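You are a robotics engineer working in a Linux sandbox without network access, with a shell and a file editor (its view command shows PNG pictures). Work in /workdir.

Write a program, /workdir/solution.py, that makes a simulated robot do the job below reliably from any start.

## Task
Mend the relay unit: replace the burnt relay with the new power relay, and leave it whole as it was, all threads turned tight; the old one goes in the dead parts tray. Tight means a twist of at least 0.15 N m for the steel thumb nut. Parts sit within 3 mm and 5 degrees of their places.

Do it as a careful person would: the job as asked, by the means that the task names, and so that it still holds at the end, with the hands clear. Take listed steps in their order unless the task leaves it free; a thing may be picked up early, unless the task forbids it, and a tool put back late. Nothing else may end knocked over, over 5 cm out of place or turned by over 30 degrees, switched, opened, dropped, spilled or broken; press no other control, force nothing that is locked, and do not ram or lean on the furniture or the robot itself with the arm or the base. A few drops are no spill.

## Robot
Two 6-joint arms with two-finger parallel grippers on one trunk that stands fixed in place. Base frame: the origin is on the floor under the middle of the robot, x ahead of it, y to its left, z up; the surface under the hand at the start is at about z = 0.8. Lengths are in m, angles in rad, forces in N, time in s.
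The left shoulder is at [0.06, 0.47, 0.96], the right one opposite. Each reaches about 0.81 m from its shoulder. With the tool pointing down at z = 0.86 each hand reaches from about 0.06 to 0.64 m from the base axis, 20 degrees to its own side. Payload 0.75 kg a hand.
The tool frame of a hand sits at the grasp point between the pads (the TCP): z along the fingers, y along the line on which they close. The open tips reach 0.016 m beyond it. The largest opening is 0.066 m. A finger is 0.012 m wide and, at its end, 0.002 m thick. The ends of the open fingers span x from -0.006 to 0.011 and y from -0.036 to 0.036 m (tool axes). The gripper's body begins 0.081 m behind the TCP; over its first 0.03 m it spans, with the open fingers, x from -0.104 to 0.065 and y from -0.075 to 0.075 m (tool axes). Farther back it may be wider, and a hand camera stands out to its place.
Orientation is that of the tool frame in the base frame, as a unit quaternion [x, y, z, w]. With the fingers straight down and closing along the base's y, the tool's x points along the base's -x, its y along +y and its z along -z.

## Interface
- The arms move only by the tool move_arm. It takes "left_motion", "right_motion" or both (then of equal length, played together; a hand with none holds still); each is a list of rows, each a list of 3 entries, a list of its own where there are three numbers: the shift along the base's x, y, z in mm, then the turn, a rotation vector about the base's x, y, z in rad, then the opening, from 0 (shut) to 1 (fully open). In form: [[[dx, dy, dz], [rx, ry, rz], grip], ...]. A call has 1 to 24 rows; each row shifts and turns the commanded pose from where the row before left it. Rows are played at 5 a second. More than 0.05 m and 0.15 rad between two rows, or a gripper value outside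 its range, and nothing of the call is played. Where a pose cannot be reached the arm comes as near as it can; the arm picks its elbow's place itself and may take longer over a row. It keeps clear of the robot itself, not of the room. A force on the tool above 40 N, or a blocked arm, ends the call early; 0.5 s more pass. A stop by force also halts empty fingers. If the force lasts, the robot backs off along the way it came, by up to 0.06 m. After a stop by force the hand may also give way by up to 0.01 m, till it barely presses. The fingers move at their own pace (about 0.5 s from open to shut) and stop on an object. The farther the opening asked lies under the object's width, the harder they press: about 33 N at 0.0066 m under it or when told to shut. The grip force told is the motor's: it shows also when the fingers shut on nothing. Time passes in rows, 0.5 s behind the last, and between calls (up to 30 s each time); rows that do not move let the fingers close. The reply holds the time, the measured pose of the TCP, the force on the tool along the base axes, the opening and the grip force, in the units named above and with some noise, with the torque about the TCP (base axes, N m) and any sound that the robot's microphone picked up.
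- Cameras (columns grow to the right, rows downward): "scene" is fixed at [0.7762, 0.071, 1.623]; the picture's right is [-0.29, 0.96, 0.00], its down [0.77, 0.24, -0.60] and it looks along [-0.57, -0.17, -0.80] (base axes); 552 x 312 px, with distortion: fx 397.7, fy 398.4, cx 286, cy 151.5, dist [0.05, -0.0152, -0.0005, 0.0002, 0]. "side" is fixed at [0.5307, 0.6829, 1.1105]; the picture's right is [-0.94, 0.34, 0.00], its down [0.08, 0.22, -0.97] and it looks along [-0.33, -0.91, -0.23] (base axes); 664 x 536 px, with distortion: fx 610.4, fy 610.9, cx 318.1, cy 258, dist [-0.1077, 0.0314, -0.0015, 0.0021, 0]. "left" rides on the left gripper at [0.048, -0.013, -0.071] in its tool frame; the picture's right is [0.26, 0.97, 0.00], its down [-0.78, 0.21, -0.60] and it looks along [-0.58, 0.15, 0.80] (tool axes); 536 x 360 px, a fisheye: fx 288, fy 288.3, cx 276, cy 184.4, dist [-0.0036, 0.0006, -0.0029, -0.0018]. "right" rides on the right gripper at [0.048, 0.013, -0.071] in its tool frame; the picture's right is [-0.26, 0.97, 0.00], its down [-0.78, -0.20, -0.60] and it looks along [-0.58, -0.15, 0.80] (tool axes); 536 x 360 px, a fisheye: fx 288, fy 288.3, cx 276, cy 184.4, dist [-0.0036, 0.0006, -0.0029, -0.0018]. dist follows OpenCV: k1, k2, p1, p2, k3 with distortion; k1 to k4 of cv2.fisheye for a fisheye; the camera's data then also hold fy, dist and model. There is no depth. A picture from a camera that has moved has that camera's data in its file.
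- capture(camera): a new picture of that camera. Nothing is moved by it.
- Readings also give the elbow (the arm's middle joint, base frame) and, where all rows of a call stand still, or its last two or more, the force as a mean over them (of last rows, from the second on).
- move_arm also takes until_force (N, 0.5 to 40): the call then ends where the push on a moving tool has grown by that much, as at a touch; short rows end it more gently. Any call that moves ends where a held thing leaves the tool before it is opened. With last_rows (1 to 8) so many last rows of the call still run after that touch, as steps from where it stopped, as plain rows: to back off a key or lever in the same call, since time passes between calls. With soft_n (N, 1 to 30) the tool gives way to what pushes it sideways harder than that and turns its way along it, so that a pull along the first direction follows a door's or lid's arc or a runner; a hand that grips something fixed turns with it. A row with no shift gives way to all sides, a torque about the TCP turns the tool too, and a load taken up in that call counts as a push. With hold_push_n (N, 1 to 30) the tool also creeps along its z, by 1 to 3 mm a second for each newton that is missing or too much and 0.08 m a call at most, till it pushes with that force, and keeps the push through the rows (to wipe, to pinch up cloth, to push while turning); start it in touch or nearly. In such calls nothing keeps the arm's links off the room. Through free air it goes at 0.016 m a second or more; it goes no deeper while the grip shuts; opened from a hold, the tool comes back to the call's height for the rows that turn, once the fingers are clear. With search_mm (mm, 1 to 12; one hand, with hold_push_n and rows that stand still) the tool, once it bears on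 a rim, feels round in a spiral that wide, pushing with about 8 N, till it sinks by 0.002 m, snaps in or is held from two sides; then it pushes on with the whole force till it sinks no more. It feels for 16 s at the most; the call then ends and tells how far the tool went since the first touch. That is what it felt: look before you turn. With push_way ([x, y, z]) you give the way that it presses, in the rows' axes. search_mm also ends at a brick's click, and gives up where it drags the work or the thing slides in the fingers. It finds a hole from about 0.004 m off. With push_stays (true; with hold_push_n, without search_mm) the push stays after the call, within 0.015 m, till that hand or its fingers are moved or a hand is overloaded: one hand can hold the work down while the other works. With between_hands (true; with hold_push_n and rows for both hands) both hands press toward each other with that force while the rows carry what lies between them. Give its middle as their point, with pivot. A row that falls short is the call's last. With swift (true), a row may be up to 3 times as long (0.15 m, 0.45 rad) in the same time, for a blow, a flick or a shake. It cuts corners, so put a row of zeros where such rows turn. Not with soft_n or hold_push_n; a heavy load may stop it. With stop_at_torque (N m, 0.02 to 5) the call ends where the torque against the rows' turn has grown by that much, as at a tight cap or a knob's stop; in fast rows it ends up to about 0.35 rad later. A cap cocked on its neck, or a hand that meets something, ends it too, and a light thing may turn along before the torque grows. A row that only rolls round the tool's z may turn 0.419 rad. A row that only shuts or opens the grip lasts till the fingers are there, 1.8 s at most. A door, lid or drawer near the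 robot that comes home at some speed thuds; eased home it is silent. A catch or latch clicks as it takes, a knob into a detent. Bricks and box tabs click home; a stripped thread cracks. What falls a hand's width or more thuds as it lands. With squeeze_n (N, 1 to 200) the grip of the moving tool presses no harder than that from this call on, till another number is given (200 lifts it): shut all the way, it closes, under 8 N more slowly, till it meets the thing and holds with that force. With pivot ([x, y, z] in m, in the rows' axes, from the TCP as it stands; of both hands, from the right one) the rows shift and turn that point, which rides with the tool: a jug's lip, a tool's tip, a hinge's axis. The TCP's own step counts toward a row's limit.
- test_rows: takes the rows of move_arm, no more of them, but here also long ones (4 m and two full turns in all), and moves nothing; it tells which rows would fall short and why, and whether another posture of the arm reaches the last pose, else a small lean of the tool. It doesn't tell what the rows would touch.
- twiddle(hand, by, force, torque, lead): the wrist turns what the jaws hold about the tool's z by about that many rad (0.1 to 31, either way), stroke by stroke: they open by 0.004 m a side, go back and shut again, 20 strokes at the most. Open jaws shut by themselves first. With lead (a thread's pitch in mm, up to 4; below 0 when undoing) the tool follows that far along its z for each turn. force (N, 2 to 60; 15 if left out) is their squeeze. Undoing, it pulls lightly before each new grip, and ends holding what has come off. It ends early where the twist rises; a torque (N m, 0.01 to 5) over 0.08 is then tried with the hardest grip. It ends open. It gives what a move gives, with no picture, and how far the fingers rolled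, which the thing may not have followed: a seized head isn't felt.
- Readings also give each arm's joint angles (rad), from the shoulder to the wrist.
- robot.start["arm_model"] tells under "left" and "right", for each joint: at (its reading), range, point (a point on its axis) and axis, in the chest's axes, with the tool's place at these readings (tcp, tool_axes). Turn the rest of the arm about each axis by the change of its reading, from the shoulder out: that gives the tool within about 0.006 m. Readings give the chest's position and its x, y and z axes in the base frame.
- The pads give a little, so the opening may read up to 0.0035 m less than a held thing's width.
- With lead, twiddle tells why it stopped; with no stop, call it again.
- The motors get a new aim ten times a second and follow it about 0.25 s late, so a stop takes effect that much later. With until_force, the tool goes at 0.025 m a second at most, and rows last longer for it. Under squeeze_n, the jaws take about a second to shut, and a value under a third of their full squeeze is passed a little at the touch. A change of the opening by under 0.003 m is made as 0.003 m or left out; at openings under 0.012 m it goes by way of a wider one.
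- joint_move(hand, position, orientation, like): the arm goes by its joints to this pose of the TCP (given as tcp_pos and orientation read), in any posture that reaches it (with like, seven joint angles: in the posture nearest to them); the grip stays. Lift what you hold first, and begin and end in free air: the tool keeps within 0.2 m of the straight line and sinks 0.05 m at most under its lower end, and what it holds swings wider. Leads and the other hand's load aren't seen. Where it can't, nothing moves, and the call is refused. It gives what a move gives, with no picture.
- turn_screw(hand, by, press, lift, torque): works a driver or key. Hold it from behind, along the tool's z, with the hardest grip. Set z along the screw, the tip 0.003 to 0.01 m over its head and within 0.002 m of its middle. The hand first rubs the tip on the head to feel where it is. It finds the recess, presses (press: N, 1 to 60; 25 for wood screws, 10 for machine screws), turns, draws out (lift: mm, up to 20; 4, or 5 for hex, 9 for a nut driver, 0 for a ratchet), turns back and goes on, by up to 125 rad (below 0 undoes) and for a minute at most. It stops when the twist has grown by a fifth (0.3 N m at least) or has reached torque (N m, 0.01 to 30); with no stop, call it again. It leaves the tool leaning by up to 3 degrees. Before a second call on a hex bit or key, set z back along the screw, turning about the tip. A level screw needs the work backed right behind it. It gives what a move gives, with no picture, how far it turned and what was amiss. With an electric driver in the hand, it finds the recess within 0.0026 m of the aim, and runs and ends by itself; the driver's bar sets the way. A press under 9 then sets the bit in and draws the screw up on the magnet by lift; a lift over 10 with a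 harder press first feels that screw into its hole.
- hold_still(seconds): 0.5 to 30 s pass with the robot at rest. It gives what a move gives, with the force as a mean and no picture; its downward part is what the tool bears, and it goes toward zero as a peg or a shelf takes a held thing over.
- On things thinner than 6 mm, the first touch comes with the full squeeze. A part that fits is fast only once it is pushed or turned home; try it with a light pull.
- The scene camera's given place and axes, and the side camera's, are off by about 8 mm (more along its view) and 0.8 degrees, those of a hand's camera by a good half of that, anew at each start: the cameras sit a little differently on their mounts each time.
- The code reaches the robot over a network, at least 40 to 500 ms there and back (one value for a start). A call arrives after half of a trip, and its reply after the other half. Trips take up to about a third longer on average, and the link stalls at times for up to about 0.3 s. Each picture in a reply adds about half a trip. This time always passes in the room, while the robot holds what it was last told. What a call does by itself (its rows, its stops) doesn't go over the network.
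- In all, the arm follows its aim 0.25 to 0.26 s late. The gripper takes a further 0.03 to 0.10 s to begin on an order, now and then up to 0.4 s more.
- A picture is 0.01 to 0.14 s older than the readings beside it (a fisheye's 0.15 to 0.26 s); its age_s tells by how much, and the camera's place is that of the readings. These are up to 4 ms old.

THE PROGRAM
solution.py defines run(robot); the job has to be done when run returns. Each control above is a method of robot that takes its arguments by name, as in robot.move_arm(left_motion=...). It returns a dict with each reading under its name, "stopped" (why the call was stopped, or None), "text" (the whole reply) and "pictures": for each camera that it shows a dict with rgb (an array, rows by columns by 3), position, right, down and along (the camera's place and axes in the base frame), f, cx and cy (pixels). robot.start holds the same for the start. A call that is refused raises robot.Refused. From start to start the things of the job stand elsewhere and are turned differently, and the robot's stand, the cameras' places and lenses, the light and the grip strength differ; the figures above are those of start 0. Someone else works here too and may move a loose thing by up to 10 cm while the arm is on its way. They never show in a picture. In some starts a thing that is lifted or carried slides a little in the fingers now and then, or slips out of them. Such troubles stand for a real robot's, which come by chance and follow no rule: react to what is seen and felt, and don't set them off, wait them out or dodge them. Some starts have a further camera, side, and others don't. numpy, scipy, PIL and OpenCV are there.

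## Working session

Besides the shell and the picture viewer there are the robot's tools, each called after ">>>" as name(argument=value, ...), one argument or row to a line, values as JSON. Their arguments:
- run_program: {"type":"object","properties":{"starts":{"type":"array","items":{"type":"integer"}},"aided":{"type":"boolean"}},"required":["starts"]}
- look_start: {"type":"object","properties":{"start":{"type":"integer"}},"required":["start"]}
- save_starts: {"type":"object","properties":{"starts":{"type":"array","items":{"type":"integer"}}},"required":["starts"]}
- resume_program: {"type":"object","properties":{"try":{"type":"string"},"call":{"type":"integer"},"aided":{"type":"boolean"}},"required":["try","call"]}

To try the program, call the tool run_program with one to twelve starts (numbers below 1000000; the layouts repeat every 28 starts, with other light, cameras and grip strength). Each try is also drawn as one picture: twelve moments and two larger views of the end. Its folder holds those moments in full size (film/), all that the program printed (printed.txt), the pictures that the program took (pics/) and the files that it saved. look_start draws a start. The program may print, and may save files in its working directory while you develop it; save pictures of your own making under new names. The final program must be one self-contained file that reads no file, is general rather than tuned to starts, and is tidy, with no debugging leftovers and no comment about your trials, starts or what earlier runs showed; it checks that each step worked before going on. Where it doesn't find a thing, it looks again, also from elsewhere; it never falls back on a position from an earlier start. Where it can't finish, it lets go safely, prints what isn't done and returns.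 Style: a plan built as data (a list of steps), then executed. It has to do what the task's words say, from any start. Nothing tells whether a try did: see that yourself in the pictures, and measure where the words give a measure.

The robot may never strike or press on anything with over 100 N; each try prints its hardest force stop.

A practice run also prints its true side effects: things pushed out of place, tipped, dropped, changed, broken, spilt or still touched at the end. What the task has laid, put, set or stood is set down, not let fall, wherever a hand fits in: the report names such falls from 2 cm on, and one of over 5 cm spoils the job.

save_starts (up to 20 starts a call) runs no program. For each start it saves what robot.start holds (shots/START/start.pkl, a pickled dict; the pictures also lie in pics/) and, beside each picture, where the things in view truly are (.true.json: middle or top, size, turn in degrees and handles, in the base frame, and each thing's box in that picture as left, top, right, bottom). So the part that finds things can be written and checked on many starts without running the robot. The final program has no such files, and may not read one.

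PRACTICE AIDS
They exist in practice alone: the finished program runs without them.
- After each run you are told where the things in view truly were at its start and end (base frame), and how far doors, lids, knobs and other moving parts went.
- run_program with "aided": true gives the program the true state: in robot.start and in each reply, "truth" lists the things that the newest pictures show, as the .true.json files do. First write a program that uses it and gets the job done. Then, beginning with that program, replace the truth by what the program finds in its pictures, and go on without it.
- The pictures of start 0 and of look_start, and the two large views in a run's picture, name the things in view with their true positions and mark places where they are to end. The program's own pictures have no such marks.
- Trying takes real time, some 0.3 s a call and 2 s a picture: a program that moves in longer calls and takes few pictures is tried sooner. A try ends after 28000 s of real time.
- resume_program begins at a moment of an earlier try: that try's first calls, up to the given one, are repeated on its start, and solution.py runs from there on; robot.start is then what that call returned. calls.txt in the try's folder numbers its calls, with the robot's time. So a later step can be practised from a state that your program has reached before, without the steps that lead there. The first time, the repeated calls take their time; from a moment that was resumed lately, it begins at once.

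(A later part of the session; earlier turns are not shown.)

View /workdir/runs/063_start230/film.png

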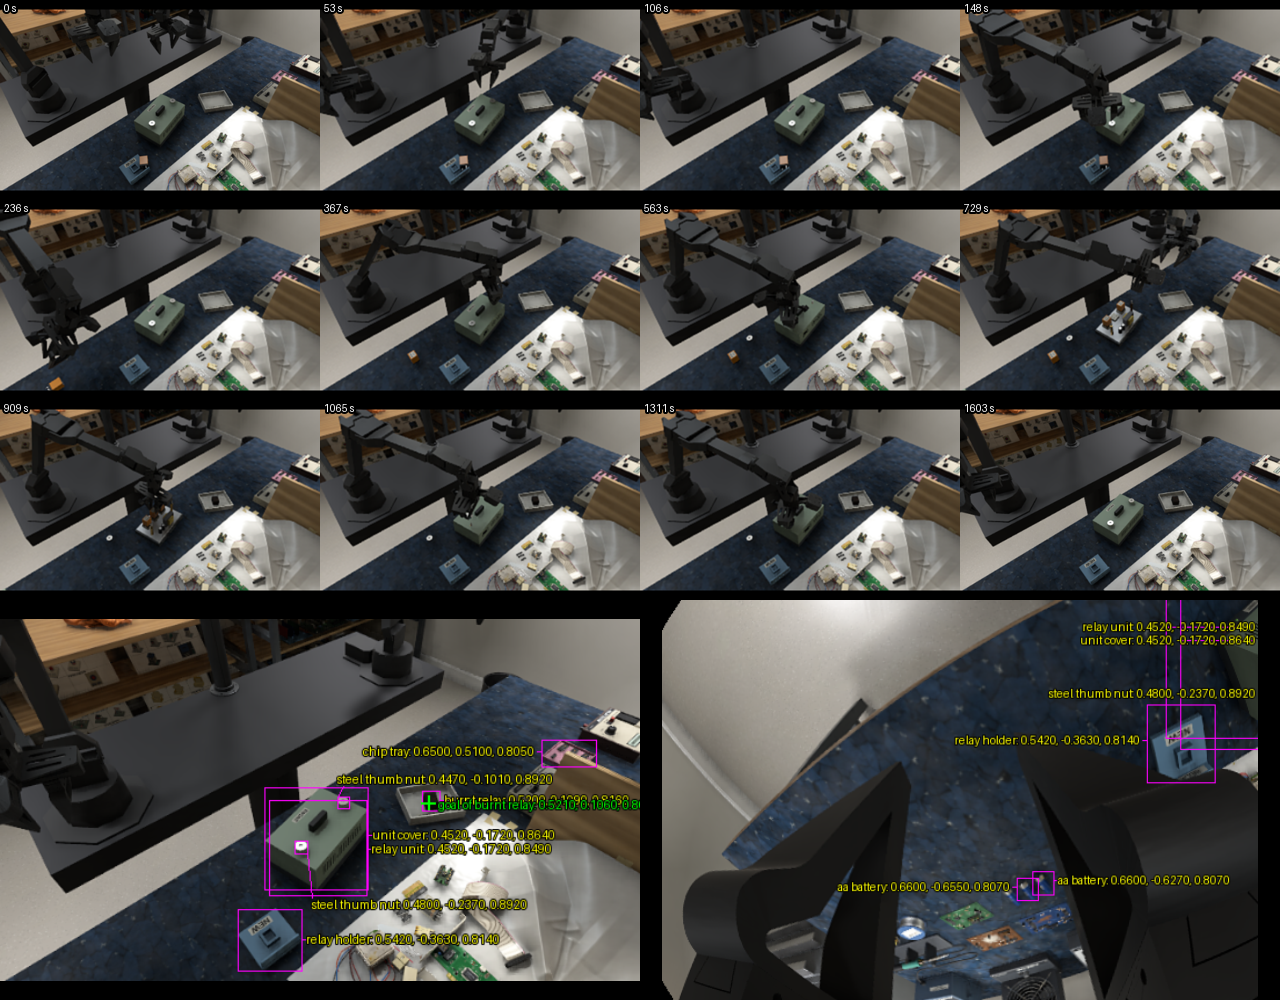

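>>> run_program(
  starts=[236,237,238,239,240,241,242,243,244,245,246,251],
)

```text
start 236: the program ran to its end; ended at 1586 s after 1205 calls; force stops 0; side effects: none; picture: runs/064_start236/film.png
truly, at the start (base frame, m): relay unit middle [0.369, -0.062, 0.849], turned -105.0 degrees; unit cover middle [0.369, -0.062, 0.864], turned -105.0 degrees; power relay middle [0.44, -0.277, 0.817], turned 72.0 degrees; steel thumb nut middle [0.399, 0.002, 0.892], turned -105.0 degrees; steel thumb nut middle [0.363, -0.133, 0.892], turned -105.0 degrees; dead parts tray top [0.482, 0.159, 0.804], turned -99.0 degrees; dead parts tray middle [0.482, 0.159, 0.812], turned -99.0 degrees; relay holder middle [0.495, -0.295, 0.814], turned -98.0 degrees; jumper board middle [0.617, 0.017, 0.811], turned -73.0 degrees; edge connector adapter middle [0.6, -0.048, 0.804], turned -95.0 degrees; 20-pin memory chip marked 006 middle [0.604, -0.099, 0.805], turned -102.0 degrees; 20-pin memory chip marked 005 middle [0.614, -0.1, 0.805], turned -112.0 degrees; clear relay middle [0.648, -0.058, 0.812], turned -83.0 degrees; tin signal modulator middle [0.628, -0.193, 0.813], turned -98.0 degrees; 16-pin memory chip middle [0.628, -0.104, 0.805], turned -98.0 degrees; printer port bracket middle [0.677, 0.028, 0.813], turned -82.0 degrees
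truly, at the end (base frame, m): relay unit middle [0.359, -0.07, 0.849], turned -100.0 degrees; unit cover middle [0.36, -0.07, 0.864], turned -100.0 degrees; power relay middle [0.332, -0.065, 0.855], turned -100.0 degrees; steel thumb nut middle [0.383, -0.003, 0.892], turned -93.0 degrees; steel thumb nut middle [0.359, -0.141, 0.892], turned -98.0 degrees; burnt relay middle [0.479, 0.162, 0.816], turned -128.0 degrees; dead parts tray top [0.482, 0.159, 0.804], turned -99.0 degrees; cell contact slider middle [0.6, -0.459, 0.839], slid to 0.0 (shut 0.0, open 0.007); cell tester load key middle [0.618, -0.509, 0.828], slid to -0.0 (shut 0.0, open 0.002); aa battery middle [0.61, -0.577, 0.807], turned 0.0 degrees; aa battery middle [0.61, -0.605, 0.807], turned 0.0 degrees; chip tester test key middle [0.618, 0.412, 0.84], slid to -0.0 (shut 0.0, open 0.002); aa battery middle [0.61, -0.633, 0.807], turned 0.0 degrees; relay holder middle [0.495, -0.295, 0.814], turned -98.0 degrees; cell tester middle [0.63, -0.485, 0.821], turned -90.0 degrees; chip tester power switch middle [0.617, 0.344, 0.845], slid to 0.0 (shut 0.0, open 0.012)
truly, parts that move: cell contact slider slides from 0 (shut) to 7 (open) mm: 0 at the start, 0 to 0 on the way, 0 at the end; cell tester load key slides from 0 (shut) to 2 (open) mm: -0 at the start, -0 to -0 on the way, -0 at the end; chip tester test key slides from 0 (shut) to 2 (open) mm: -0 at the start, -0 to -0 on the way, -0 at the end; chip tester power switch slides from 0 (shut) to 12 (open) mm: 0 at the start, 0 to 0 on the way, 0 at the end; test socket lid turns from 0 (shut) to 105 (open) degrees: -0 at the start, -0 to -0 on the way, -0 at the end
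Could not plug in the new relay: the new relay is not home.
The relay unit is mended.

start 237: the program ran to its end; ended at 1482 s after 1035 calls; force stops 0; side effects: none; picture: runs/064_start237/film.png
truly, at the start (base frame, m): relay unit middle [0.368, -0.097, 0.849], turned -79.0 degrees; unit cover middle [0.368, -0.097, 0.864], turned -79.0 degrees; power relay middle [0.423, -0.264, 0.822], turned -18.0 degrees; steel thumb nut middle [0.366, -0.026, 0.892], turned -79.0 degrees; steel thumb nut middle [0.393, -0.163, 0.892], turned -79.0 degrees; dead parts tray top [0.434, 0.14, 0.804], turned -79.0 degrees; dead parts tray middle [0.434, 0.14, 0.812], turned -79.0 degrees; relay holder middle [0.391, -0.29, 0.814], turned -122.0 degrees; jumper board middle [0.567, 0.017, 0.811], turned -73.0 degrees; edge connector adapter middle [0.55, -0.049, 0.804], turned -95.0 degrees; 20-pin memory chip marked 006 middle [0.554, -0.1, 0.805], turned -102.0 degrees; printer port bracket middle [0.627, 0.028, 0.813], turned -82.0 degrees; clear relay middle [0.598, -0.058, 0.812], turned -83.0 degrees; 20-pin memory chip marked 005 middle [0.564, -0.101, 0.805], turned -112.0 degrees; tin signal modulator middle [0.578, -0.193, 0.813], turned -98.0 degrees; chip tester power switch middle [0.567, 0.344, 0.845], slid to 0.0 (shut 0.0, open 0.012)
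truly, at the end (base frame, m): relay unit middle [0.351, -0.1, 0.849], turned -71.0 degrees; unit cover middle [0.351, -0.1, 0.864], turned -71.0 degrees; power relay middle [0.309, -0.064, 0.855], turned -71.0 degrees; power relay middle [0.324, -0.109, 0.855], turned -71.0 degrees; steel thumb nut middle [0.339, -0.03, 0.892], turned -71.0 degrees; steel thumb nut middle [0.385, -0.162, 0.892], turned -58.0 degrees; burnt relay middle [0.432, 0.142, 0.816], turned -131.0 degrees; dead parts tray top [0.434, 0.139, 0.804], turned -79.0 degrees; spare memory chip middle [0.524, 0.532, 0.806], turned -90.0 degrees; aa battery middle [0.56, -0.577, 0.807], turned 0.0 degrees; relay holder middle [0.39, -0.291, 0.814], turned -122.0 degrees; aa battery middle [0.56, -0.605, 0.807], turned 0.0 degrees; spare memory chip middle [0.55, 0.532, 0.806], turned -98.0 degrees; chip tray middle [0.55, 0.56, 0.805], turned -90.0 degrees; aa battery middle [0.56, -0.633, 0.807], turned 0.0 degrees; spare memory chip middle [0.576, 0.532, 0.806], turned -82.0 degrees
truly, parts that move: chip tester power switch slides from 0 (shut) to 12 (open) mm: 0 at the start, 0 to 0 on the way, 0 at the end; cell tester load key slides from 0 (shut) to 2 (open) mm: -0 at the start, -0 to -0 on the way, -0 at the end; chip tester test key slides from 0 (shut) to 2 (open) mm: -0 at the start, -0 to -0 on the way, -0 at the end; test socket lid turns from 0 (shut) to 105 (open) degrees: -0 at the start, -0 to -0 on the way, -0 at the end; cell contact slider slides from 0 (shut) to 7 (open) mm: 0 at the start, 0 to 0 on the way, 0 at the end; sprung cell contact slides from 0 (shut) to 4 (open) mm: -0 at the start, -0 to -0 on the way, -0 at the end
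The relay unit is mended.

start 238: the program ran to its end; ended at 1507 s after 974 calls; force stops 0; side effects: none; picture: runs/064_start238/film.png
truly, at the start (base frame, m): relay unit middle [0.394, -0.08, 0.849], turned -69.0 degrees; unit cover middle [0.394, -0.08, 0.864], turned -69.0 degrees; power relay middle [0.371, -0.285, 0.833], turned -95.0 degrees; steel thumb nut middle [0.38, -0.01, 0.892], turned -69.0 degrees; steel thumb nut middle [0.43, -0.141, 0.892], turned -69.0 degrees; dead parts tray top [0.376, 0.145, 0.804], turned -127.0 degrees; relay holder middle [0.369, -0.285, 0.814], turned -95.0 degrees; dead parts tray middle [0.376, 0.145, 0.812], turned -127.0 degrees; tin signal modulator middle [0.578, -0.143, 0.813], turned -98.0 degrees; red wire middle [0.581, -0.167, 0.803]; orange wire middle [0.589, -0.166, 0.805]; blue wire middle [0.59, -0.181, 0.804]; black wire middle [0.602, -0.184, 0.808]; black wire middle [0.6, -0.172, 0.807]; 20-pin memory chip marked 006 middle [0.554, -0.05, 0.805], turned -102.0 degrees; 20-pin memory chip marked 005 middle [0.564, -0.051, 0.805], turned -112.0 degrees
truly, at the end (base frame, m): relay unit middle [0.388, -0.085, 0.849], turned -68.0 degrees; unit cover middle [0.388, -0.085, 0.864], turned -69.0 degrees; power relay middle [0.362, -0.096, 0.855], turned -68.0 degrees; steel thumb nut middle [0.374, -0.016, 0.892], turned -55.0 degrees; steel thumb nut middle [0.425, -0.146, 0.892], turned -57.0 degrees; burnt relay middle [0.373, 0.148, 0.816], turned -136.0 degrees; dead parts tray top [0.376, 0.145, 0.804], turned -127.0 degrees; spare memory chip middle [0.524, 0.582, 0.806], turned -90.0 degrees; spare memory chip middle [0.55, 0.582, 0.806], turned -98.0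 degrees; chip tester test key middle [0.568, 0.462, 0.84], slid to -0.0 (shut 0.0, open 0.002); chip tray middle [0.55, 0.61, 0.805], turned -90.0 degrees; aa battery middle [0.56, -0.583, 0.807], turned 0.0 degrees; relay holder middle [0.368, -0.285, 0.814], turned -96.0 degrees; spare memory chip middle [0.576, 0.582, 0.806], turned -82.0 degrees; chip tester power switch middle [0.567, 0.394, 0.845], slid to 0.0 (shut 0.0, open 0.012); cell tester middle [0.58, -0.435, 0.821], turned -90.0 degrees
truly, parts that move: chip tester test key slides from 0 (shut) to 2 (open) mm: -0 at the start, -0 to -0 on the way, -0 at the end; chip tester power switch slides from 0 (shut) to 12 (open) mm: 0 at the start, 0 to 0 on the way, 0 at the end; test socket lid turns from 0 (shut) to 105 (open) degrees: -0 at the start, -0 to -0 on the way, -0 at the end; cell contact slider slides from 0 (shut) to 7 (open) mm: 0 at the start, 0 to 0 on the way, 0 at the end; cell tester load key slides from 0 (shut) to 2 (open) mm: -0 at the start, -0 to -0 on the way, -0 at the end; sprung cell contact slides from 0 (shut) to 4 (open) mm: -0 at the start, -0 to -0 on the way, -0 at the end
The relay unit is mended.

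start 239: the program ran to its end; ended at 1770 s after 1211 calls; force stops 0; side effects: none; picture: runs/064_start239/film.png
truly, at the start (base frame, m): relay unit middle [0.322, -0.112, 0.849], turned -100.0 degrees; unit cover middle [0.322, -0.112, 0.864], turned -100.0 degrees; power relay middle [0.36, -0.317, 0.833], turned -83.0 degrees; steel thumb nut middle [0.346, -0.046, 0.892], turned -100.0 degrees; steel thumb nut middle [0.321, -0.183, 0.892], turned -100.0 degrees; dead parts tray top [0.37, 0.101, 0.804], turned -103.0 degrees; dead parts tray middle [0.37, 0.101, 0.812], turned -103.0 degrees; jumper board middle [0.567, -0.033, 0.811], turned -73.0 degrees; relay holder middle [0.358, -0.318, 0.814], turned -83.0 degrees; edge connector adapter middle [0.55, -0.099, 0.804], turned -95.0 degrees; chip tester power switch middle [0.567, 0.294, 0.845], slid to 0.0 (shut 0.0, open 0.012); printer port bracket middle [0.627, -0.022, 0.813], turned -82.0 degrees; clear relay middle [0.598, -0.108, 0.812], turned -83.0 degrees; 20-pin memory chip marked 006 middle [0.554, -0.15, 0.805], turned -102.0 degrees; 20-pin memory chip marked 005 middle [0.564, -0.151, 0.805], turned -112.0 degrees; 16-pin memory chip middle [0.578, -0.154, 0.805], turned -98.0 degrees
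truly, at the end (base frame, m): relay unit middle [0.313, -0.116, 0.849], turned -96.0 degrees; unit cover middle [0.313, -0.117, 0.864], turned -96.0 degrees; power relay middle [0.286, -0.113, 0.855], turned -96.0 degrees; steel thumb nut middle [0.333, -0.048, 0.892], turned -81.0 degrees; steel thumb nut middle [0.318, -0.187, 0.892], turned -124.0 degrees; burnt relay middle [0.368, 0.104, 0.816], turned -141.0 degrees; dead parts tray top [0.37, 0.101, 0.804], turned -103.0 degrees; spare memory chip middle [0.524, 0.482, 0.806], turned -90.0 degrees; relay holder middle [0.357, -0.318, 0.814], turned -83.0 degrees; chip tray middle [0.55, 0.51, 0.805], turned -90.0 degrees; spare memory chip middle [0.55, 0.482, 0.806], turned -98.0 degrees; aa battery middle [0.56, -0.627, 0.807], turned 0.0 degrees; cell tester middle [0.58, -0.535, 0.821], turned -90.0 degrees; spare memory chip middle [0.576, 0.482, 0.806], turned -82.0 degrees; aa battery middle [0.56, -0.655, 0.807], turned 0.0 degrees; aa battery middle [0.56, -0.683, 0.807], turned 0.0 degrees
truly, parts that move: chip tester power switch slides from 0 (shut) to 12 (open) mm: 0 at the start, 0 to 0 on the way, 0 at the end; chip tester test key slides from 0 (shut) to 2 (open) mm: -0 at the start, -0 to -0 on the way, -0 at the end; test socket lid turns from 0 (shut) to 105 (open) degrees: -0 at the start, -0 to -0 on the way, -0 at the end; cell contact slider slides from 0 (shut) to 7 (open) mm: 0 at the start, 0 to 0 on the way, 0 at the end; cell tester load key slides from 0 (shut) to 2 (open) mm: -0 at the start, -0 to -0 on the way, -0 at the end; sprung cell contact slides from 0 (shut) to 4 (open) mm: -0 at the start, -0 to -0 on the way, -0 at the end
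Could not take off the right nut: the thumb nut slipped out of the right hand.
Could not take off the right nut: the thumb nut slipped out of the right hand.
The relay unit is mended.

start 240: the program ran to its end; ended at 1361 s after 971 calls; force stops 0; side effects: none; picture: runs/064_start240/film.png
truly, at the start (base frame, m): relay unit middle [0.323, -0.084, 0.849], turned -117.0 degrees; unit cover middle [0.323, -0.084, 0.864], turned -117.0 degrees; power relay middle [0.39, -0.262, 0.833], turned -99.0 degrees; steel thumb nut middle [0.366, -0.028, 0.892], turned -117.0 degrees; steel thumb nut middle [0.302, -0.152, 0.892], turned -117.0 degrees; dead parts tray top [0.4, 0.149, 0.804], turned -166.0 degrees; relay holder middle [0.388, -0.262, 0.814], turned -99.0 degrees; dead parts tray middle [0.4, 0.149, 0.812], turned -166.0 degrees; tin signal modulator middle [0.578, -0.143, 0.813], turned -98.0 degrees; red wire middle [0.581, -0.167, 0.803]; orange wire middle [0.589, -0.166, 0.805]; blue wire middle [0.59, -0.181, 0.804]; black wire middle [0.6, -0.172, 0.807]; black wire middle [0.602, -0.184, 0.808]; 20-pin memory chip marked 006 middle [0.554, -0.05, 0.805], turned -102.0 degrees; 20-pin memory chip marked 005 middle [0.564, -0.051, 0.805], turned -112.0 degrees
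truly, at the end (base frame, m): relay unit middle [0.322, -0.086, 0.849], turned -117.0 degrees; unit cover middle [0.322, -0.087, 0.864], turned -117.0 degrees; power relay middle [0.297, -0.074, 0.855], turned -117.0 degrees; steel thumb nut middle [0.364, -0.029, 0.892], turned -109.0 degrees; steel thumb nut middle [0.301, -0.154, 0.892], turned -107.0 degrees; burnt relay middle [0.4, 0.152, 0.816], turned -134.0 degrees; dead parts tray top [0.4, 0.149, 0.804], turned -166.0 degrees; spare memory chip middle [0.524, 0.582, 0.806], turned -90.0 degrees; spare memory chip middle [0.55, 0.582, 0.806], turned -98.0 degrees; chip tester test key middle [0.568, 0.462, 0.84], slid to -0.0 (shut 0.0, open 0.002); chip tray middle [0.55, 0.61, 0.805], turned -90.0 degrees; cell contact slider middle [0.55, -0.409, 0.839], slid to 0.0 (shut 0.0, open 0.007); aa battery middle [0.56, -0.555, 0.807], turned 0.0 degrees; aa battery middle [0.56, -0.527, 0.807], turned 0.0 degrees; aa battery middle [0.56, -0.583, 0.807], turned 0.0 degrees; cell tester load key middle [0.568, -0.459, 0.828], slid to -0.0 (shut 0.0, open 0.002)
truly, parts that move: cell contact slider slides from 0 (shut) to 7 (open) mm: 0 at the start, 0 to 0 on the way, 0 at the end; cell tester load key slides from 0 (shut) to 2 (open) mm: -0 at the start, -0 to -0 on the way, -0 at the end; chip tester test key slides from 0 (shut) to 2 (open) mm: -0 at the start, -0 to -0 on the way, -0 at the end; chip tester power switch slides from 0 (shut) to 12 (open) mm: 0 at the start, 0 to 0 on the way, 0 at the end; test socket lid turns from 0 (shut) to 105 (open) degrees: -0 at the start, -0 to -0 on the way, -0 at the end
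The relay unit is mended.

start 241: the program ran to its end; ended at 2036 s after 1169 calls; force stops 0; side effects: none; picture: runs/064_start241/film.png
truly, at the start (base frame, m): relay unit middle [0.428, -0.031, 0.849], turned -57.0 degrees; unit cover middle [0.428, -0.031, 0.864], turned -57.0 degrees; power relay middle [0.491, -0.249, 0.82], turned -45.0 degrees; steel thumb nut middle [0.4, 0.034, 0.892], turned -57.0 degrees; steel thumb nut middle [0.476, -0.083, 0.892], turned -57.0 degrees; dead parts tray top [0.411, 0.266, 0.804], turned -79.0 degrees; dead parts tray middle [0.411, 0.266, 0.812], turned -79.0 degrees; relay holder middle [0.496, -0.202, 0.814], turned -87.0 degrees; jumper board middle [0.617, 0.117, 0.811], turned -73.0 degrees; edge connector adapter middle [0.6, 0.051, 0.804], turned -95.0 degrees; 20-pin memory chip marked 006 middle [0.604, 0.0, 0.805], turned -102.0 degrees; 20-pin memory chip marked 005 middle [0.614, -0.001, 0.805], turned -112.0 degrees; clear relay middle [0.648, 0.042, 0.812], turned -83.0 degrees; 16-pin memory chip middle [0.628, -0.004, 0.805], turned -98.0 degrees; printer port bracket middle [0.677, 0.128, 0.813], turned -82.0 degrees; slot cover middle [0.647, -0.028, 0.805], turned -59.0 degrees
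truly, at the end (base frame, m): relay unit middle [0.417, -0.043, 0.849], turned -57.0 degrees; unit cover middle [0.417, -0.043, 0.864], turned -57.0 degrees; power relay middle [0.394, -0.058, 0.855], turned -57.0 degrees; steel thumb nut middle [0.389, 0.022, 0.892], turned -27.0 degrees; steel thumb nut middle [0.466, -0.094, 0.892], turned -59.0 degrees; burnt relay middle [0.41, 0.265, 0.816], turned -122.0 degrees; dead parts tray top [0.411, 0.266, 0.804], turned -79.0 degrees; spare memory chip middle [0.574, 0.632, 0.806], turned -90.0 degrees; dead parts tray middle [0.411, 0.266, 0.812], turned -79.0 degrees; chip tester power switch middle [0.617, 0.444, 0.845], slid to 0.0 (shut 0.0, open 0.012); spare memory chip middle [0.6, 0.632, 0.806], turned -98.0 degrees; chip tray middle [0.6, 0.66, 0.805], turned -90.0 degrees; test socket lid middle [0.663, 0.506, 0.853], turned to -0.0 degrees (shut 0.0, open 105.0); spare memory chip middle [0.626, 0.632, 0.806], turned -82.0 degrees; cell contact slider middle [0.6, -0.359, 0.839], slid to 0.0 (shut 0.0, open 0.007); chip tester middle [0.645, 0.47, 0.828], turned -90.0 degrees
truly, parts that move: cell contact slider slides from 0 (shut) to 7 (open) mm: 0 at the start, 0 to 0 on the way, 0 at the end; chip tester power switch slides from 0 (shut) to 12 (open) mm: 0 at the start, 0 to 0 on the way, 0 at the end; test socket lid turns from 0 (shut) to 105 (open) degrees: -0 at the start, -0 to -0 on the way, -0 at the end; cell tester load key slides from 0 (shut) to 2 (open) mm: -0 at the start, -0 to -0 on the way, -0 at the end; chip tester test key slides from 0 (shut) to 2 (open) mm: -0 at the start, -0 to -0 on the way, -0 at the end; sprung cell contact slides from 0 (shut) to 4 (open) mm: -0 at the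 start, -0 to -0 on the way, -0 at the end
Could not plug in the new relay: the new relay is not home.
The relay unit is mended.

start 242: the program ran to its end; ended at 1540 s after 1127 calls; force stops 0; side effects: none; picture: runs/064_start242/film.png
truly, at the start (base frame, m): relay unit middle [0.35, -0.126, 0.849], turned -67.0 degrees; unit cover middle [0.35, -0.126, 0.864], turned -67.0 degrees; power relay middle [0.393, -0.386, 0.816], turned -143.0 degrees; steel thumb nut middle [0.334, -0.057, 0.892], turned -67.0 degrees; steel thumb nut middle [0.388, -0.186, 0.892], turned -67.0 degrees; dead parts tray top [0.393, 0.063, 0.804], turned -93.0 degrees; dead parts tray middle [0.393, 0.063, 0.812], turned -93.0 degrees; relay holder middle [0.373, -0.332, 0.814], turned -55.0 degrees; jumper board middle [0.567, -0.033, 0.811], turned -73.0 degrees; edge connector adapter middle [0.55, -0.099, 0.804], turned -95.0 degrees; 20-pin memory chip marked 006 middle [0.554, -0.15, 0.805], turned -102.0 degrees; tin signal modulator middle [0.578, -0.243, 0.813], turned -98.0 degrees; printer port bracket middle [0.627, -0.022, 0.813], turned -82.0 degrees; clear relay middle [0.598, -0.108, 0.812], turned -83.0 degrees; 20-pin memory chip marked 005 middle [0.564, -0.151, 0.805], turned -112.0 degrees; red wire middle [0.581, -0.267, 0.803]
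truly, at the end (base frame, m): relay unit middle [0.345, -0.13, 0.849], turned -66.0 degrees; unit cover middle [0.345, -0.129, 0.864], turned -66.0 degrees; power relay middle [0.32, -0.141, 0.855], turned -66.0 degrees; power relay middle [0.339, -0.185, 0.855], turned -66.0 degrees; steel thumb nut middle [0.327, -0.061, 0.892], turned -57.0 degrees; steel thumb nut middle [0.385, -0.188, 0.892], turned -56.0 degrees; burnt relay middle [0.389, 0.064, 0.816], turned -139.0 degrees; dead parts tray top [0.392, 0.063, 0.804], turned -92.0 degrees; cell contact slider middle [0.55, -0.509, 0.839], slid to 0.0 (shut 0.0, open 0.007); relay holder middle [0.373, -0.331, 0.814], turned -55.0 degrees; chip tray middle [0.55, 0.51, 0.805], turned -90.0 degrees; aa battery middle [0.56, -0.627, 0.807], turned 0.0 degrees; cell tester middle [0.58, -0.535, 0.821], turned -90.0 degrees; aa battery middle [0.56, -0.655, 0.807], turned 0.0 degrees; aa battery middle [0.56, -0.683, 0.807], turned 0.0 degrees; chip tester test key middle [0.568, 0.362, 0.84], slid to -0.0 (shut 0.0, open 0.002)
truly, parts that move: chip tester test key slides from 0 (shut) to 2 (open) mm: -0 at the start, -0 to -0 on the way, -0 at the end; test socket lid turns from 0 (shut) to 105 (open) degrees: -0 at the start, -0 to -0 on the way, -0 at the end; chip tester power switch slides from 0 (shut) to 12 (open) mm: 0 at the start, 0 to 0 on the way, 0 at the end; cell contact slider slides from 0 (shut) to 7 (open) mm: 0 at the start, 0 to 0 on the way, 0 at the end; cell tester load key slides from 0 (shut) to 2 (open) mm: -0 at the start, -0 to -0 on the way, -0 at the end; sprung cell contact slides from 0 (shut) to 4 (open) mm: -0 at the start, -0 to -0 on the way, -0 at the end
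Could not stand the new relay up: the right fingers missed the new relay.
The relay unit is mended.

start 243: the program ran to its end; ended at 1540 s after 1127 calls; force stops 0; side effects: none; picture: runs/064_start243/film.png
truly, at the start (base frame, m): relay unit middle [0.456, -0.108, 0.849], turned -123.0 degrees; unit cover middle [0.456, -0.108, 0.864], turned -123.0 degrees; power relay middle [0.478, -0.334, 0.82], turned -108.0 degrees; steel thumb nut middle [0.504, -0.057, 0.892], turned -123.0 degrees; steel thumb nut middle [0.427, -0.174, 0.892], turned -123.0 degrees; dead parts tray top [0.499, 0.154, 0.804], turned -96.0 degrees; dead parts tray middle [0.499, 0.154, 0.812], turned -96.0 degrees; relay holder middle [0.53, -0.337, 0.814], turned -115.0 degrees; 20-pin memory chip marked 006 middle [0.654, -0.099, 0.805], turned -102.0 degrees; 20-pin memory chip marked 005 middle [0.664, -0.1, 0.805], turned -112.0 degrees; edge connector adapter middle [0.65, -0.048, 0.804], turned -95.0 degrees; tin signal modulator middle [0.678, -0.193, 0.813], turned -98.0 degrees; 16-pin memory chip middle [0.678, -0.104, 0.805], turned -98.0 degrees; red wire middle [0.681, -0.217, 0.803]
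truly, at the end (base frame, m): relay unit middle [0.448, -0.115, 0.849], turned -121.0 degrees; unit cover middle [0.448, -0.115, 0.864], turned -121.0 degrees; power relay middle [0.424, -0.1, 0.855], turned -121.0 degrees; steel thumb nut middle [0.494, -0.061, 0.892], turned -22.0 degrees; steel thumb nut middle [0.422, -0.181, 0.892], turned -115.0 degrees; burnt relay middle [0.503, 0.157, 0.816], turned -126.0 degrees; dead parts tray top [0.499, 0.154, 0.804], turned -96.0 degrees; relay holder middle [0.53, -0.337, 0.814], turned -115.0 degrees; cell contact slider middle [0.65, -0.459, 0.839], slid to 0.0 (shut 0.0, open 0.007); spare memory chip middle [0.624, 0.532, 0.806], turned -90.0 degrees; cell tester load key middle [0.668, -0.509, 0.828], slid to -0.0 (shut 0.0, open 0.002); aa battery middle [0.66, -0.577, 0.807], turned 0.0 degrees; spare memory chip middle [0.65, 0.532, 0.806], turned -98.0 degrees; chip tray middle [0.65, 0.56, 0.805], turned -90.0 degrees; aa battery middle [0.66, -0.605, 0.807], turned 0.0 degrees; aa battery middle [0.66, -0.633, 0.807], turned 0.0 degrees
truly, parts that move: cell contact slider slides from 0 (shut) to 7 (open) mm: 0 at the start, 0 to 0 on the way, 0 at the end; cell tester load key slides from 0 (shut) to 2 (open) mm: -0 at the start, -0 to -0 on the way, -0 at the end; chip tester test key slides from 0 (shut) to 2 (open) mm: -0 at the start, -0 to -0 on the way, -0 at the end; chip tester power switch slides from 0 (shut) to 12 (open) mm: 0 at the start, 0 to 0 on the way, 0 at the end; test socket lid turns from 0 (shut) to 105 (open) degrees: -0 at the start, -0 to -0 on the way, -0 at the end
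Could not plug in the new relay: the new relay is not home.
The relay unit is mended.

start 244: the program ran to its end; ended at 1486 s after 1061 calls; force stops 0; side effects: none; picture: runs/064_start244/film.png
truly, at the start (base frame, m): relay unit middle [0.377, -0.08, 0.849], turned -117.0 degrees; unit cover middle [0.377, -0.08, 0.864], turned -117.0 degrees; power relay middle [0.442, -0.296, 0.822], turned -106.0 degrees; steel thumb nut middle [0.42, -0.024, 0.892], turned -117.0 degrees; steel thumb nut middle [0.356, -0.148, 0.892], turned -117.0 degrees; dead parts tray top [0.416, 0.135, 0.804], turned -76.0 degrees; relay holder middle [0.444, -0.263, 0.814], turned -70.0 degrees; dead parts tray middle [0.416, 0.135, 0.812], turned -76.0 degrees; 20-pin memory chip marked 006 middle [0.554, -0.099, 0.805], turned -102.0 degrees; 20-pin memory chip marked 005 middle [0.564, -0.1, 0.805], turned -112.0 degrees; tin signal modulator middle [0.578, -0.193, 0.813], turned -98.0 degrees; edge connector adapter middle [0.55, -0.048, 0.804], turned -95.0 degrees; 16-pin memory chip middle [0.578, -0.104, 0.805], turned -98.0 degrees; red wire middle [0.581, -0.217, 0.803]; orange wire middle [0.589, -0.216, 0.805]; blue wire middle [0.59, -0.231, 0.804]
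truly, at the end (base frame, m): relay unit middle [0.374, -0.084, 0.849], turned -117.0 degrees; unit cover middle [0.374, -0.084, 0.864], turned -117.0 degrees; power relay middle [0.349, -0.071, 0.855], turned -117.0 degrees; steel thumb nut middle [0.417, -0.027, 0.892], turned -114.0 degrees; steel thumb nut middle [0.353, -0.152, 0.892], turned -114.0 degrees; burnt relay middle [0.413, 0.137, 0.816], turned -134.0 degrees; dead parts tray top [0.416, 0.135, 0.804], turned -76.0 degrees; cell contact slider middle [0.55, -0.459, 0.839], slid to 0.0 (shut 0.0, open 0.007); spare memory chip middle [0.524, 0.532, 0.806], turned -90.0 degrees; aa battery middle [0.56, -0.577, 0.807], turned 0.0 degrees; spare memory chip middle [0.55, 0.532, 0.806], turned -98.0 degrees; chip tray middle [0.55, 0.56, 0.805], turned -90.0 degrees; aa battery middle [0.56, -0.605, 0.807], turned 0.0 degrees; aa battery middle [0.56, -0.633, 0.807], turned 0.0 degrees; cell tester middle [0.58, -0.485, 0.821], turned -90.0 degrees; spare memory chip middle [0.576, 0.532, 0.806], turned -82.0 degrees
truly, parts that move: cell contact slider slides from 0 (shut) to 7 (open) mm: 0 at the start, 0 to 0 on the way, 0 at the end; chip tester test key slides from 0 (shut) to 2 (open) mm: -0 at the start, -0 to -0 on the way, -0 at the end; chip tester power switch slides from 0 (shut) to 12 (open) mm: 0 at the start, 0 to 0 on the way, 0 at the end; test socket lid turns from 0 (shut) to 105 (open) degrees: -0 at the start, -0 to -0 on the way, -0 at the end; cell tester load key slides from 0 (shut) to 2 (open) mm: -0 at the start, -0 to -0 on the way, -0 at the end; sprung cell contact slides from 0 (shut) to 4 (open) mm: -0 at the start, -0 to -0 on the way, -0 at the end
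The relay unit is mended.

start 245: the program ran to its end; ended at 1626 s after 1247 calls; force stops 0; side effects: none; picture: runs/064_start245/film.png
truly, at the start (base frame, m): relay unit middle [0.438, -0.073, 0.849], turned -102.0 degrees; unit cover middle [0.438, -0.073, 0.864], turned -102.0 degrees; power relay middle [0.46, -0.309, 0.815], turned 18.0 degrees; steel thumb nut middle [0.464, -0.007, 0.892], turned -102.0 degrees; steel thumb nut middle [0.435, -0.144, 0.892], turned -102.0 degrees; dead parts tray top [0.45, 0.164, 0.804], turned -69.0 degrees; relay holder middle [0.408, -0.26, 0.814], turned -75.0 degrees; dead parts tray middle [0.45, 0.164, 0.812], turned -69.0 degrees; tin signal modulator middle [0.628, -0.143, 0.813], turned -98.0 degrees; red wire middle [0.631, -0.167, 0.803]; orange wire middle [0.639, -0.166, 0.805]; blue wire middle [0.64, -0.181, 0.804]; jumper board middle [0.617, 0.067, 0.811], turned -73.0 degrees; cell contact slider middle [0.6, -0.409, 0.839], slid to 0.0 (shut 0.0, open 0.007); black wire middle [0.652, -0.184, 0.808]; black wire middle [0.65, -0.172, 0.807]
truly, at the end (base frame, m): relay unit middle [0.43, -0.072, 0.849], turned -98.0 degrees; unit cover middle [0.43, -0.072, 0.864], turned -98.0 degrees; power relay middle [0.402, -0.068, 0.855], turned -98.0 degrees; power relay middle [0.396, -0.116, 0.855], turned -98.0 degrees; steel thumb nut middle [0.452, -0.004, 0.892], turned -47.0 degrees; steel thumb nut middle [0.433, -0.143, 0.892], turned -84.0 degrees; burnt relay middle [0.45, 0.166, 0.816], turned -129.0 degrees; dead parts tray top [0.45, 0.164, 0.804], turned -69.0 degrees; spare memory chip middle [0.574, 0.582, 0.806], turned -90.0 degrees; spare memory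 chip middle [0.6, 0.582, 0.806], turned -98.0 degrees; chip tester test key middle [0.618, 0.462, 0.84], slid to -0.0 (shut 0.0, open 0.002); chip tray middle [0.6, 0.61, 0.805], turned -90.0 degrees; cell contact slider middle [0.6, -0.409, 0.839], slid to 0.0 (shut 0.0, open 0.007); aa battery middle [0.61, -0.555, 0.807], turned 0.0 degrees; aa battery middle [0.61, -0.527, 0.807], turned 0.0 degrees; relay holder middle [0.408, -0.26, 0.814], turned -75.0 degrees
truly, parts that move: cell contact slider slides from 0 (shut) to 7 (open) mm: 0 at the start, 0 to 0 on the way, 0 at the end; cell tester load key slides from 0 (shut) to 2 (open) mm: -0 at the start, -0 to -0 on the way, -0 at the end; sprung cell contact slides from 0 (shut) to 4 (open) mm: -0 at the start, -0 to -0 on the way, -0 at the end; chip tester power switch slides from 0 (shut) to 12 (open) mm: 0 at the start, 0 to 0 on the way, 0 at the end; test socket lid turns from 0 (shut) to 105 (open) degrees: -0 at the start, -0 to -0 on the way, -0 at the end; chip tester test key slides from 0 (shut) to 2 (open) mm: -0 at the start, -0 to -0 on the way, -0 at the end
The relay unit is mended.

start 246: the program ran to its end; ended at 1844 s after 1325 calls; force stops 0; side effects: none; picture: runs/064_start246/film.png
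truly, at the start (base frame, m): relay unit middle [0.447, -0.069, 0.849], turned -76.0 degrees; unit cover middle [0.447, -0.069, 0.864], turned -76.0 degrees; power relay middle [0.485, -0.31, 0.822], turned 98.0 degrees; steel thumb nut middle [0.442, 0.002, 0.892], turned -76.0 degrees; steel thumb nut middle [0.475, -0.134, 0.892], turned -76.0 degrees; dead parts tray top [0.46, 0.137, 0.804], turned -79.0 degrees; dead parts tray middle [0.46, 0.137, 0.812], turned -79.0 degrees; relay holder middle [0.504, -0.344, 0.814], turned -123.0 degrees; tin signal modulator middle [0.678, -0.193, 0.813], turned -98.0 degrees; 20-pin memory chip marked 006 middle [0.654, -0.1, 0.805], turned -102.0 degrees; red wire middle [0.681, -0.217, 0.803]; 20-pin memory chip marked 005 middle [0.664, -0.101, 0.805], turned -112.0 degrees; orange wire middle [0.689, -0.216, 0.805]; blue wire middle [0.69, -0.231, 0.804]; edge connector adapter middle [0.65, -0.049, 0.804], turned -95.0 degrees; 16-pin memory chip middle [0.678, -0.104, 0.805], turned -98.0 degrees
truly, at the end (base frame, m): relay unit middle [0.438, -0.077, 0.849], turned -80.0 degrees; unit cover middle [0.437, -0.077, 0.864], turned -80.0 degrees; power relay middle [0.41, -0.082, 0.855], turned -80.0 degrees; steel thumb nut middle [0.437, -0.006, 0.892], turned 153.0 degrees; steel thumb nut middle [0.462, -0.144, 0.892], turned -60.0 degrees; burnt relay middle [0.459, 0.139, 0.816], turned -130.0 degrees; dead parts tray top [0.46, 0.137, 0.804], turned -79.0 degrees; relay holder middle [0.504, -0.344, 0.814], turned -123.0 degrees; cell contact slider middle [0.65, -0.459, 0.839], slid to 0.0 (shut 0.0, open 0.007); cell tester load key middle [0.668, -0.509, 0.828], slid to -0.0 (shut 0.0, open 0.002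); aa battery middle [0.66, -0.577, 0.807], turned 0.0 degrees; aa battery middle [0.66, -0.605, 0.807], turned 0.0 degrees; aa battery middle [0.66, -0.633, 0.807], turned 0.0 degrees; cell tester middle [0.68, -0.485, 0.821], turned -90.0 degrees
truly, parts that move: cell contact slider slides from 0 (shut) to 7 (open) mm: 0 at the start, 0 to 0 on the way, 0 at the end; cell tester load key slides from 0 (shut) to 2 (open) mm: -0 at the start, -0 to -0 on the way, -0 at the end; chip tester test key slides from 0 (shut) to 2 (open) mm: -0 at the start, -0 to -0 on the way, -0 at the end; chip tester power switch slides from 0 (shut) to 12 (open) mm: 0 at the start, 0 to 0 on the way, 0 at the end; test socket lid turns from 0 (shut) to 105 (open) degrees: -0 at the start, -0 to -0 on the way, -0 at the end; sprung cell contact slides from 0 (shut) to 4 (open) mm: -0 at the start, -0 to -0 on the way, -0 at the end
Could not take off the right nut: the thumb nut slipped out of the right hand.
Could not take off the cover: the cover slipped out of the right hand.
Could not put the left nut on: the thumb nut slipped out of the left hand.
The relay unit is mended.

start 251: the program ran to its end; ended at 1492 s after 1145 calls; force stops 0; side effects: none; picture: runs/064_start251/film.png
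truly, at the start (base frame, m): relay unit middle [0.405, 0.0, 0.849], turned -108.0 degrees; unit cover middle [0.405, 0.0, 0.864], turned -108.0 degrees; power relay middle [0.38, -0.169, 0.814], turned -89.0 degrees; steel thumb nut middle [0.439, 0.063, 0.892], turned -108.0 degrees; steel thumb nut middle [0.394, -0.07, 0.892], turned -108.0 degrees; dead parts tray top [0.406, 0.22, 0.804], turned -117.0 degrees; dead parts tray middle [0.406, 0.22, 0.812], turned -117.0 degrees; relay holder middle [0.398, -0.235, 0.814], turned -95.0 degrees; jumper board middle [0.567, 0.117, 0.811], turned -73.0 degrees; edge connector adapter middle [0.55, 0.051, 0.804], turned -95.0 degrees; 20-pin memory chip marked 006 middle [0.554, 0.0, 0.805], turned -102.0 degrees; 20-pin memory chip marked 005 middle [0.564, -0.001, 0.805], turned -112.0 degrees; clear relay middle [0.598, 0.042, 0.812], turned -83.0 degrees; printer port bracket middle [0.627, 0.128, 0.813], turned -82.0 degrees; 16-pin memory chip middle [0.578, -0.004, 0.805], turned -98.0 degrees; tin signal modulator middle [0.578, -0.093, 0.813], turned -98.0 degrees
truly, at the end (base frame, m): relay unit middle [0.393, -0.002, 0.849], turned -100.0 degrees; unit cover middle [0.392, -0.002, 0.864], turned -100.0 degrees; power relay middle [0.365, 0.003, 0.855], turned -100.0 degrees; steel thumb nut middle [0.417, 0.065, 0.892], turned -121.0 degrees; steel thumb nut middle [0.393, -0.073, 0.892], turned -86.0 degrees; burnt relay middle [0.406, 0.223, 0.816], turned -126.0 degrees; dead parts tray top [0.406, 0.22, 0.804], turned -117.0 degrees; chip tester test key middle [0.568, 0.512, 0.84], slid to -0.0 (shut 0.0, open 0.002); chip tester power switch middle [0.567, 0.444, 0.845], slid to 0.0 (shut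 0.0, open 0.012); aa battery middle [0.56, -0.533, 0.807], turned 0.0 degrees; aa battery middle [0.56, -0.505, 0.807], turned 0.0 degrees; aa battery middle [0.56, -0.477, 0.807], turned 0.0 degrees; chip tray middle [0.55, 0.66, 0.805], turned -90.0 degrees; test socket lid middle [0.613, 0.506, 0.853], turned to -0.0 degrees (shut 0.0, open 105.0); cell tester load key middle [0.568, -0.409, 0.828], slid to -0.0 (shut 0.0, open 0.002); cell contact slider middle [0.55, -0.359, 0.839], slid to 0.0 (shut 0.0, open 0.007)
truly, parts that move: cell tester load key slides from 0 (shut) to 2 (open) mm: -0 at the start, -0 to -0 on the way, -0 at the end; chip tester test key slides from 0 (shut) to 2 (open) mm: -0 at the start, -0 to -0 on the way, -0 at the end; chip tester power switch slides from 0 (shut) to 12 (open) mm: 0 at the start, 0 to 0 on the way, 0 at the end; test socket lid turns from 0 (shut) to 105 (open) degrees: -0 at the start, -0 to -0 on the way, -0 at the end; cell contact slider slides from 0 (shut) to 7 (open) mm: 0 at the start, 0 to 0 on the way, 0 at the end
Could not plug in the new relay: the new relay is not home.
The relay unit is mended.
```

```bash
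cd /workdir; cat dev/x_twist.py; tail -2 runs/064_start246/calls.txt; tail -1 runs/064_start243/calls.txt
```

```text
def yaw(self,nut):
    nut.hand.look(); S=self.link.robot.seen; p=self.stud(nut,0.09)[:3,3]
    n=sorted([t for t in S if 'nut' in t['name']],key=lambda t:norm(np.array(t['centre'][:2])-p[:2]))[0]; u=[t for t in S if t['name'] in('relay unit','unit cover')][0]
    return -wrap(n['yaw']-u['yaw'],360)
def twist_test(self):
    for nut in self.nuts:
        stud=self.unit.pose@shift(*nut.stud); nut.hand=min(self.hands,key=lambda hand:hand.distance(stud)); hand=self.use(nut.hand)
        self.ring_nut(nut,WOUND); out=['found %.0f'%yaw(self,nut)]
        self.stroke(nut,-0.9); out.append('undone %.0f'%yaw(self,nut))
        for th in (0.08,0.12,0.15,0.165):
            for _ in range(4):
                r=self.stroke(nut,0.5,0.05,stop_at_torque=th); out.append('%s%.0f'%('*%.3f:'%th if r else '',yaw(self,nut)))
                if r: break
        for _ in range(3):
            self.stroke(nut,0.45,0.05); out.append('f%.0f'%yaw(self,nut))
        for th in (0.15,0.2):
            hand.wind(0); hand.settle(self.aim_at_nut(nut,0),0.001)
            r=self.link.call('twiddle',hand=hand.hand,by=0.4,torque=th,force=40); hand.axis=hand.read_pose()[:3,2]; hand.set_grip(0.037)
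            out.append('tw%.2f %s %.0f'%(th,[x[:70] for x in extra(r) if x.startswith('stopped')],yaw(self,nut)))
        P('TW',hand.hand,*out); hand.slide(UP*0.03)
PLAN=[PLAN[0],('twist',twist_test)]
1324 1838.6 s capture
1325 1843.9 s move_arm
1127 1540.2 s move_arm
```

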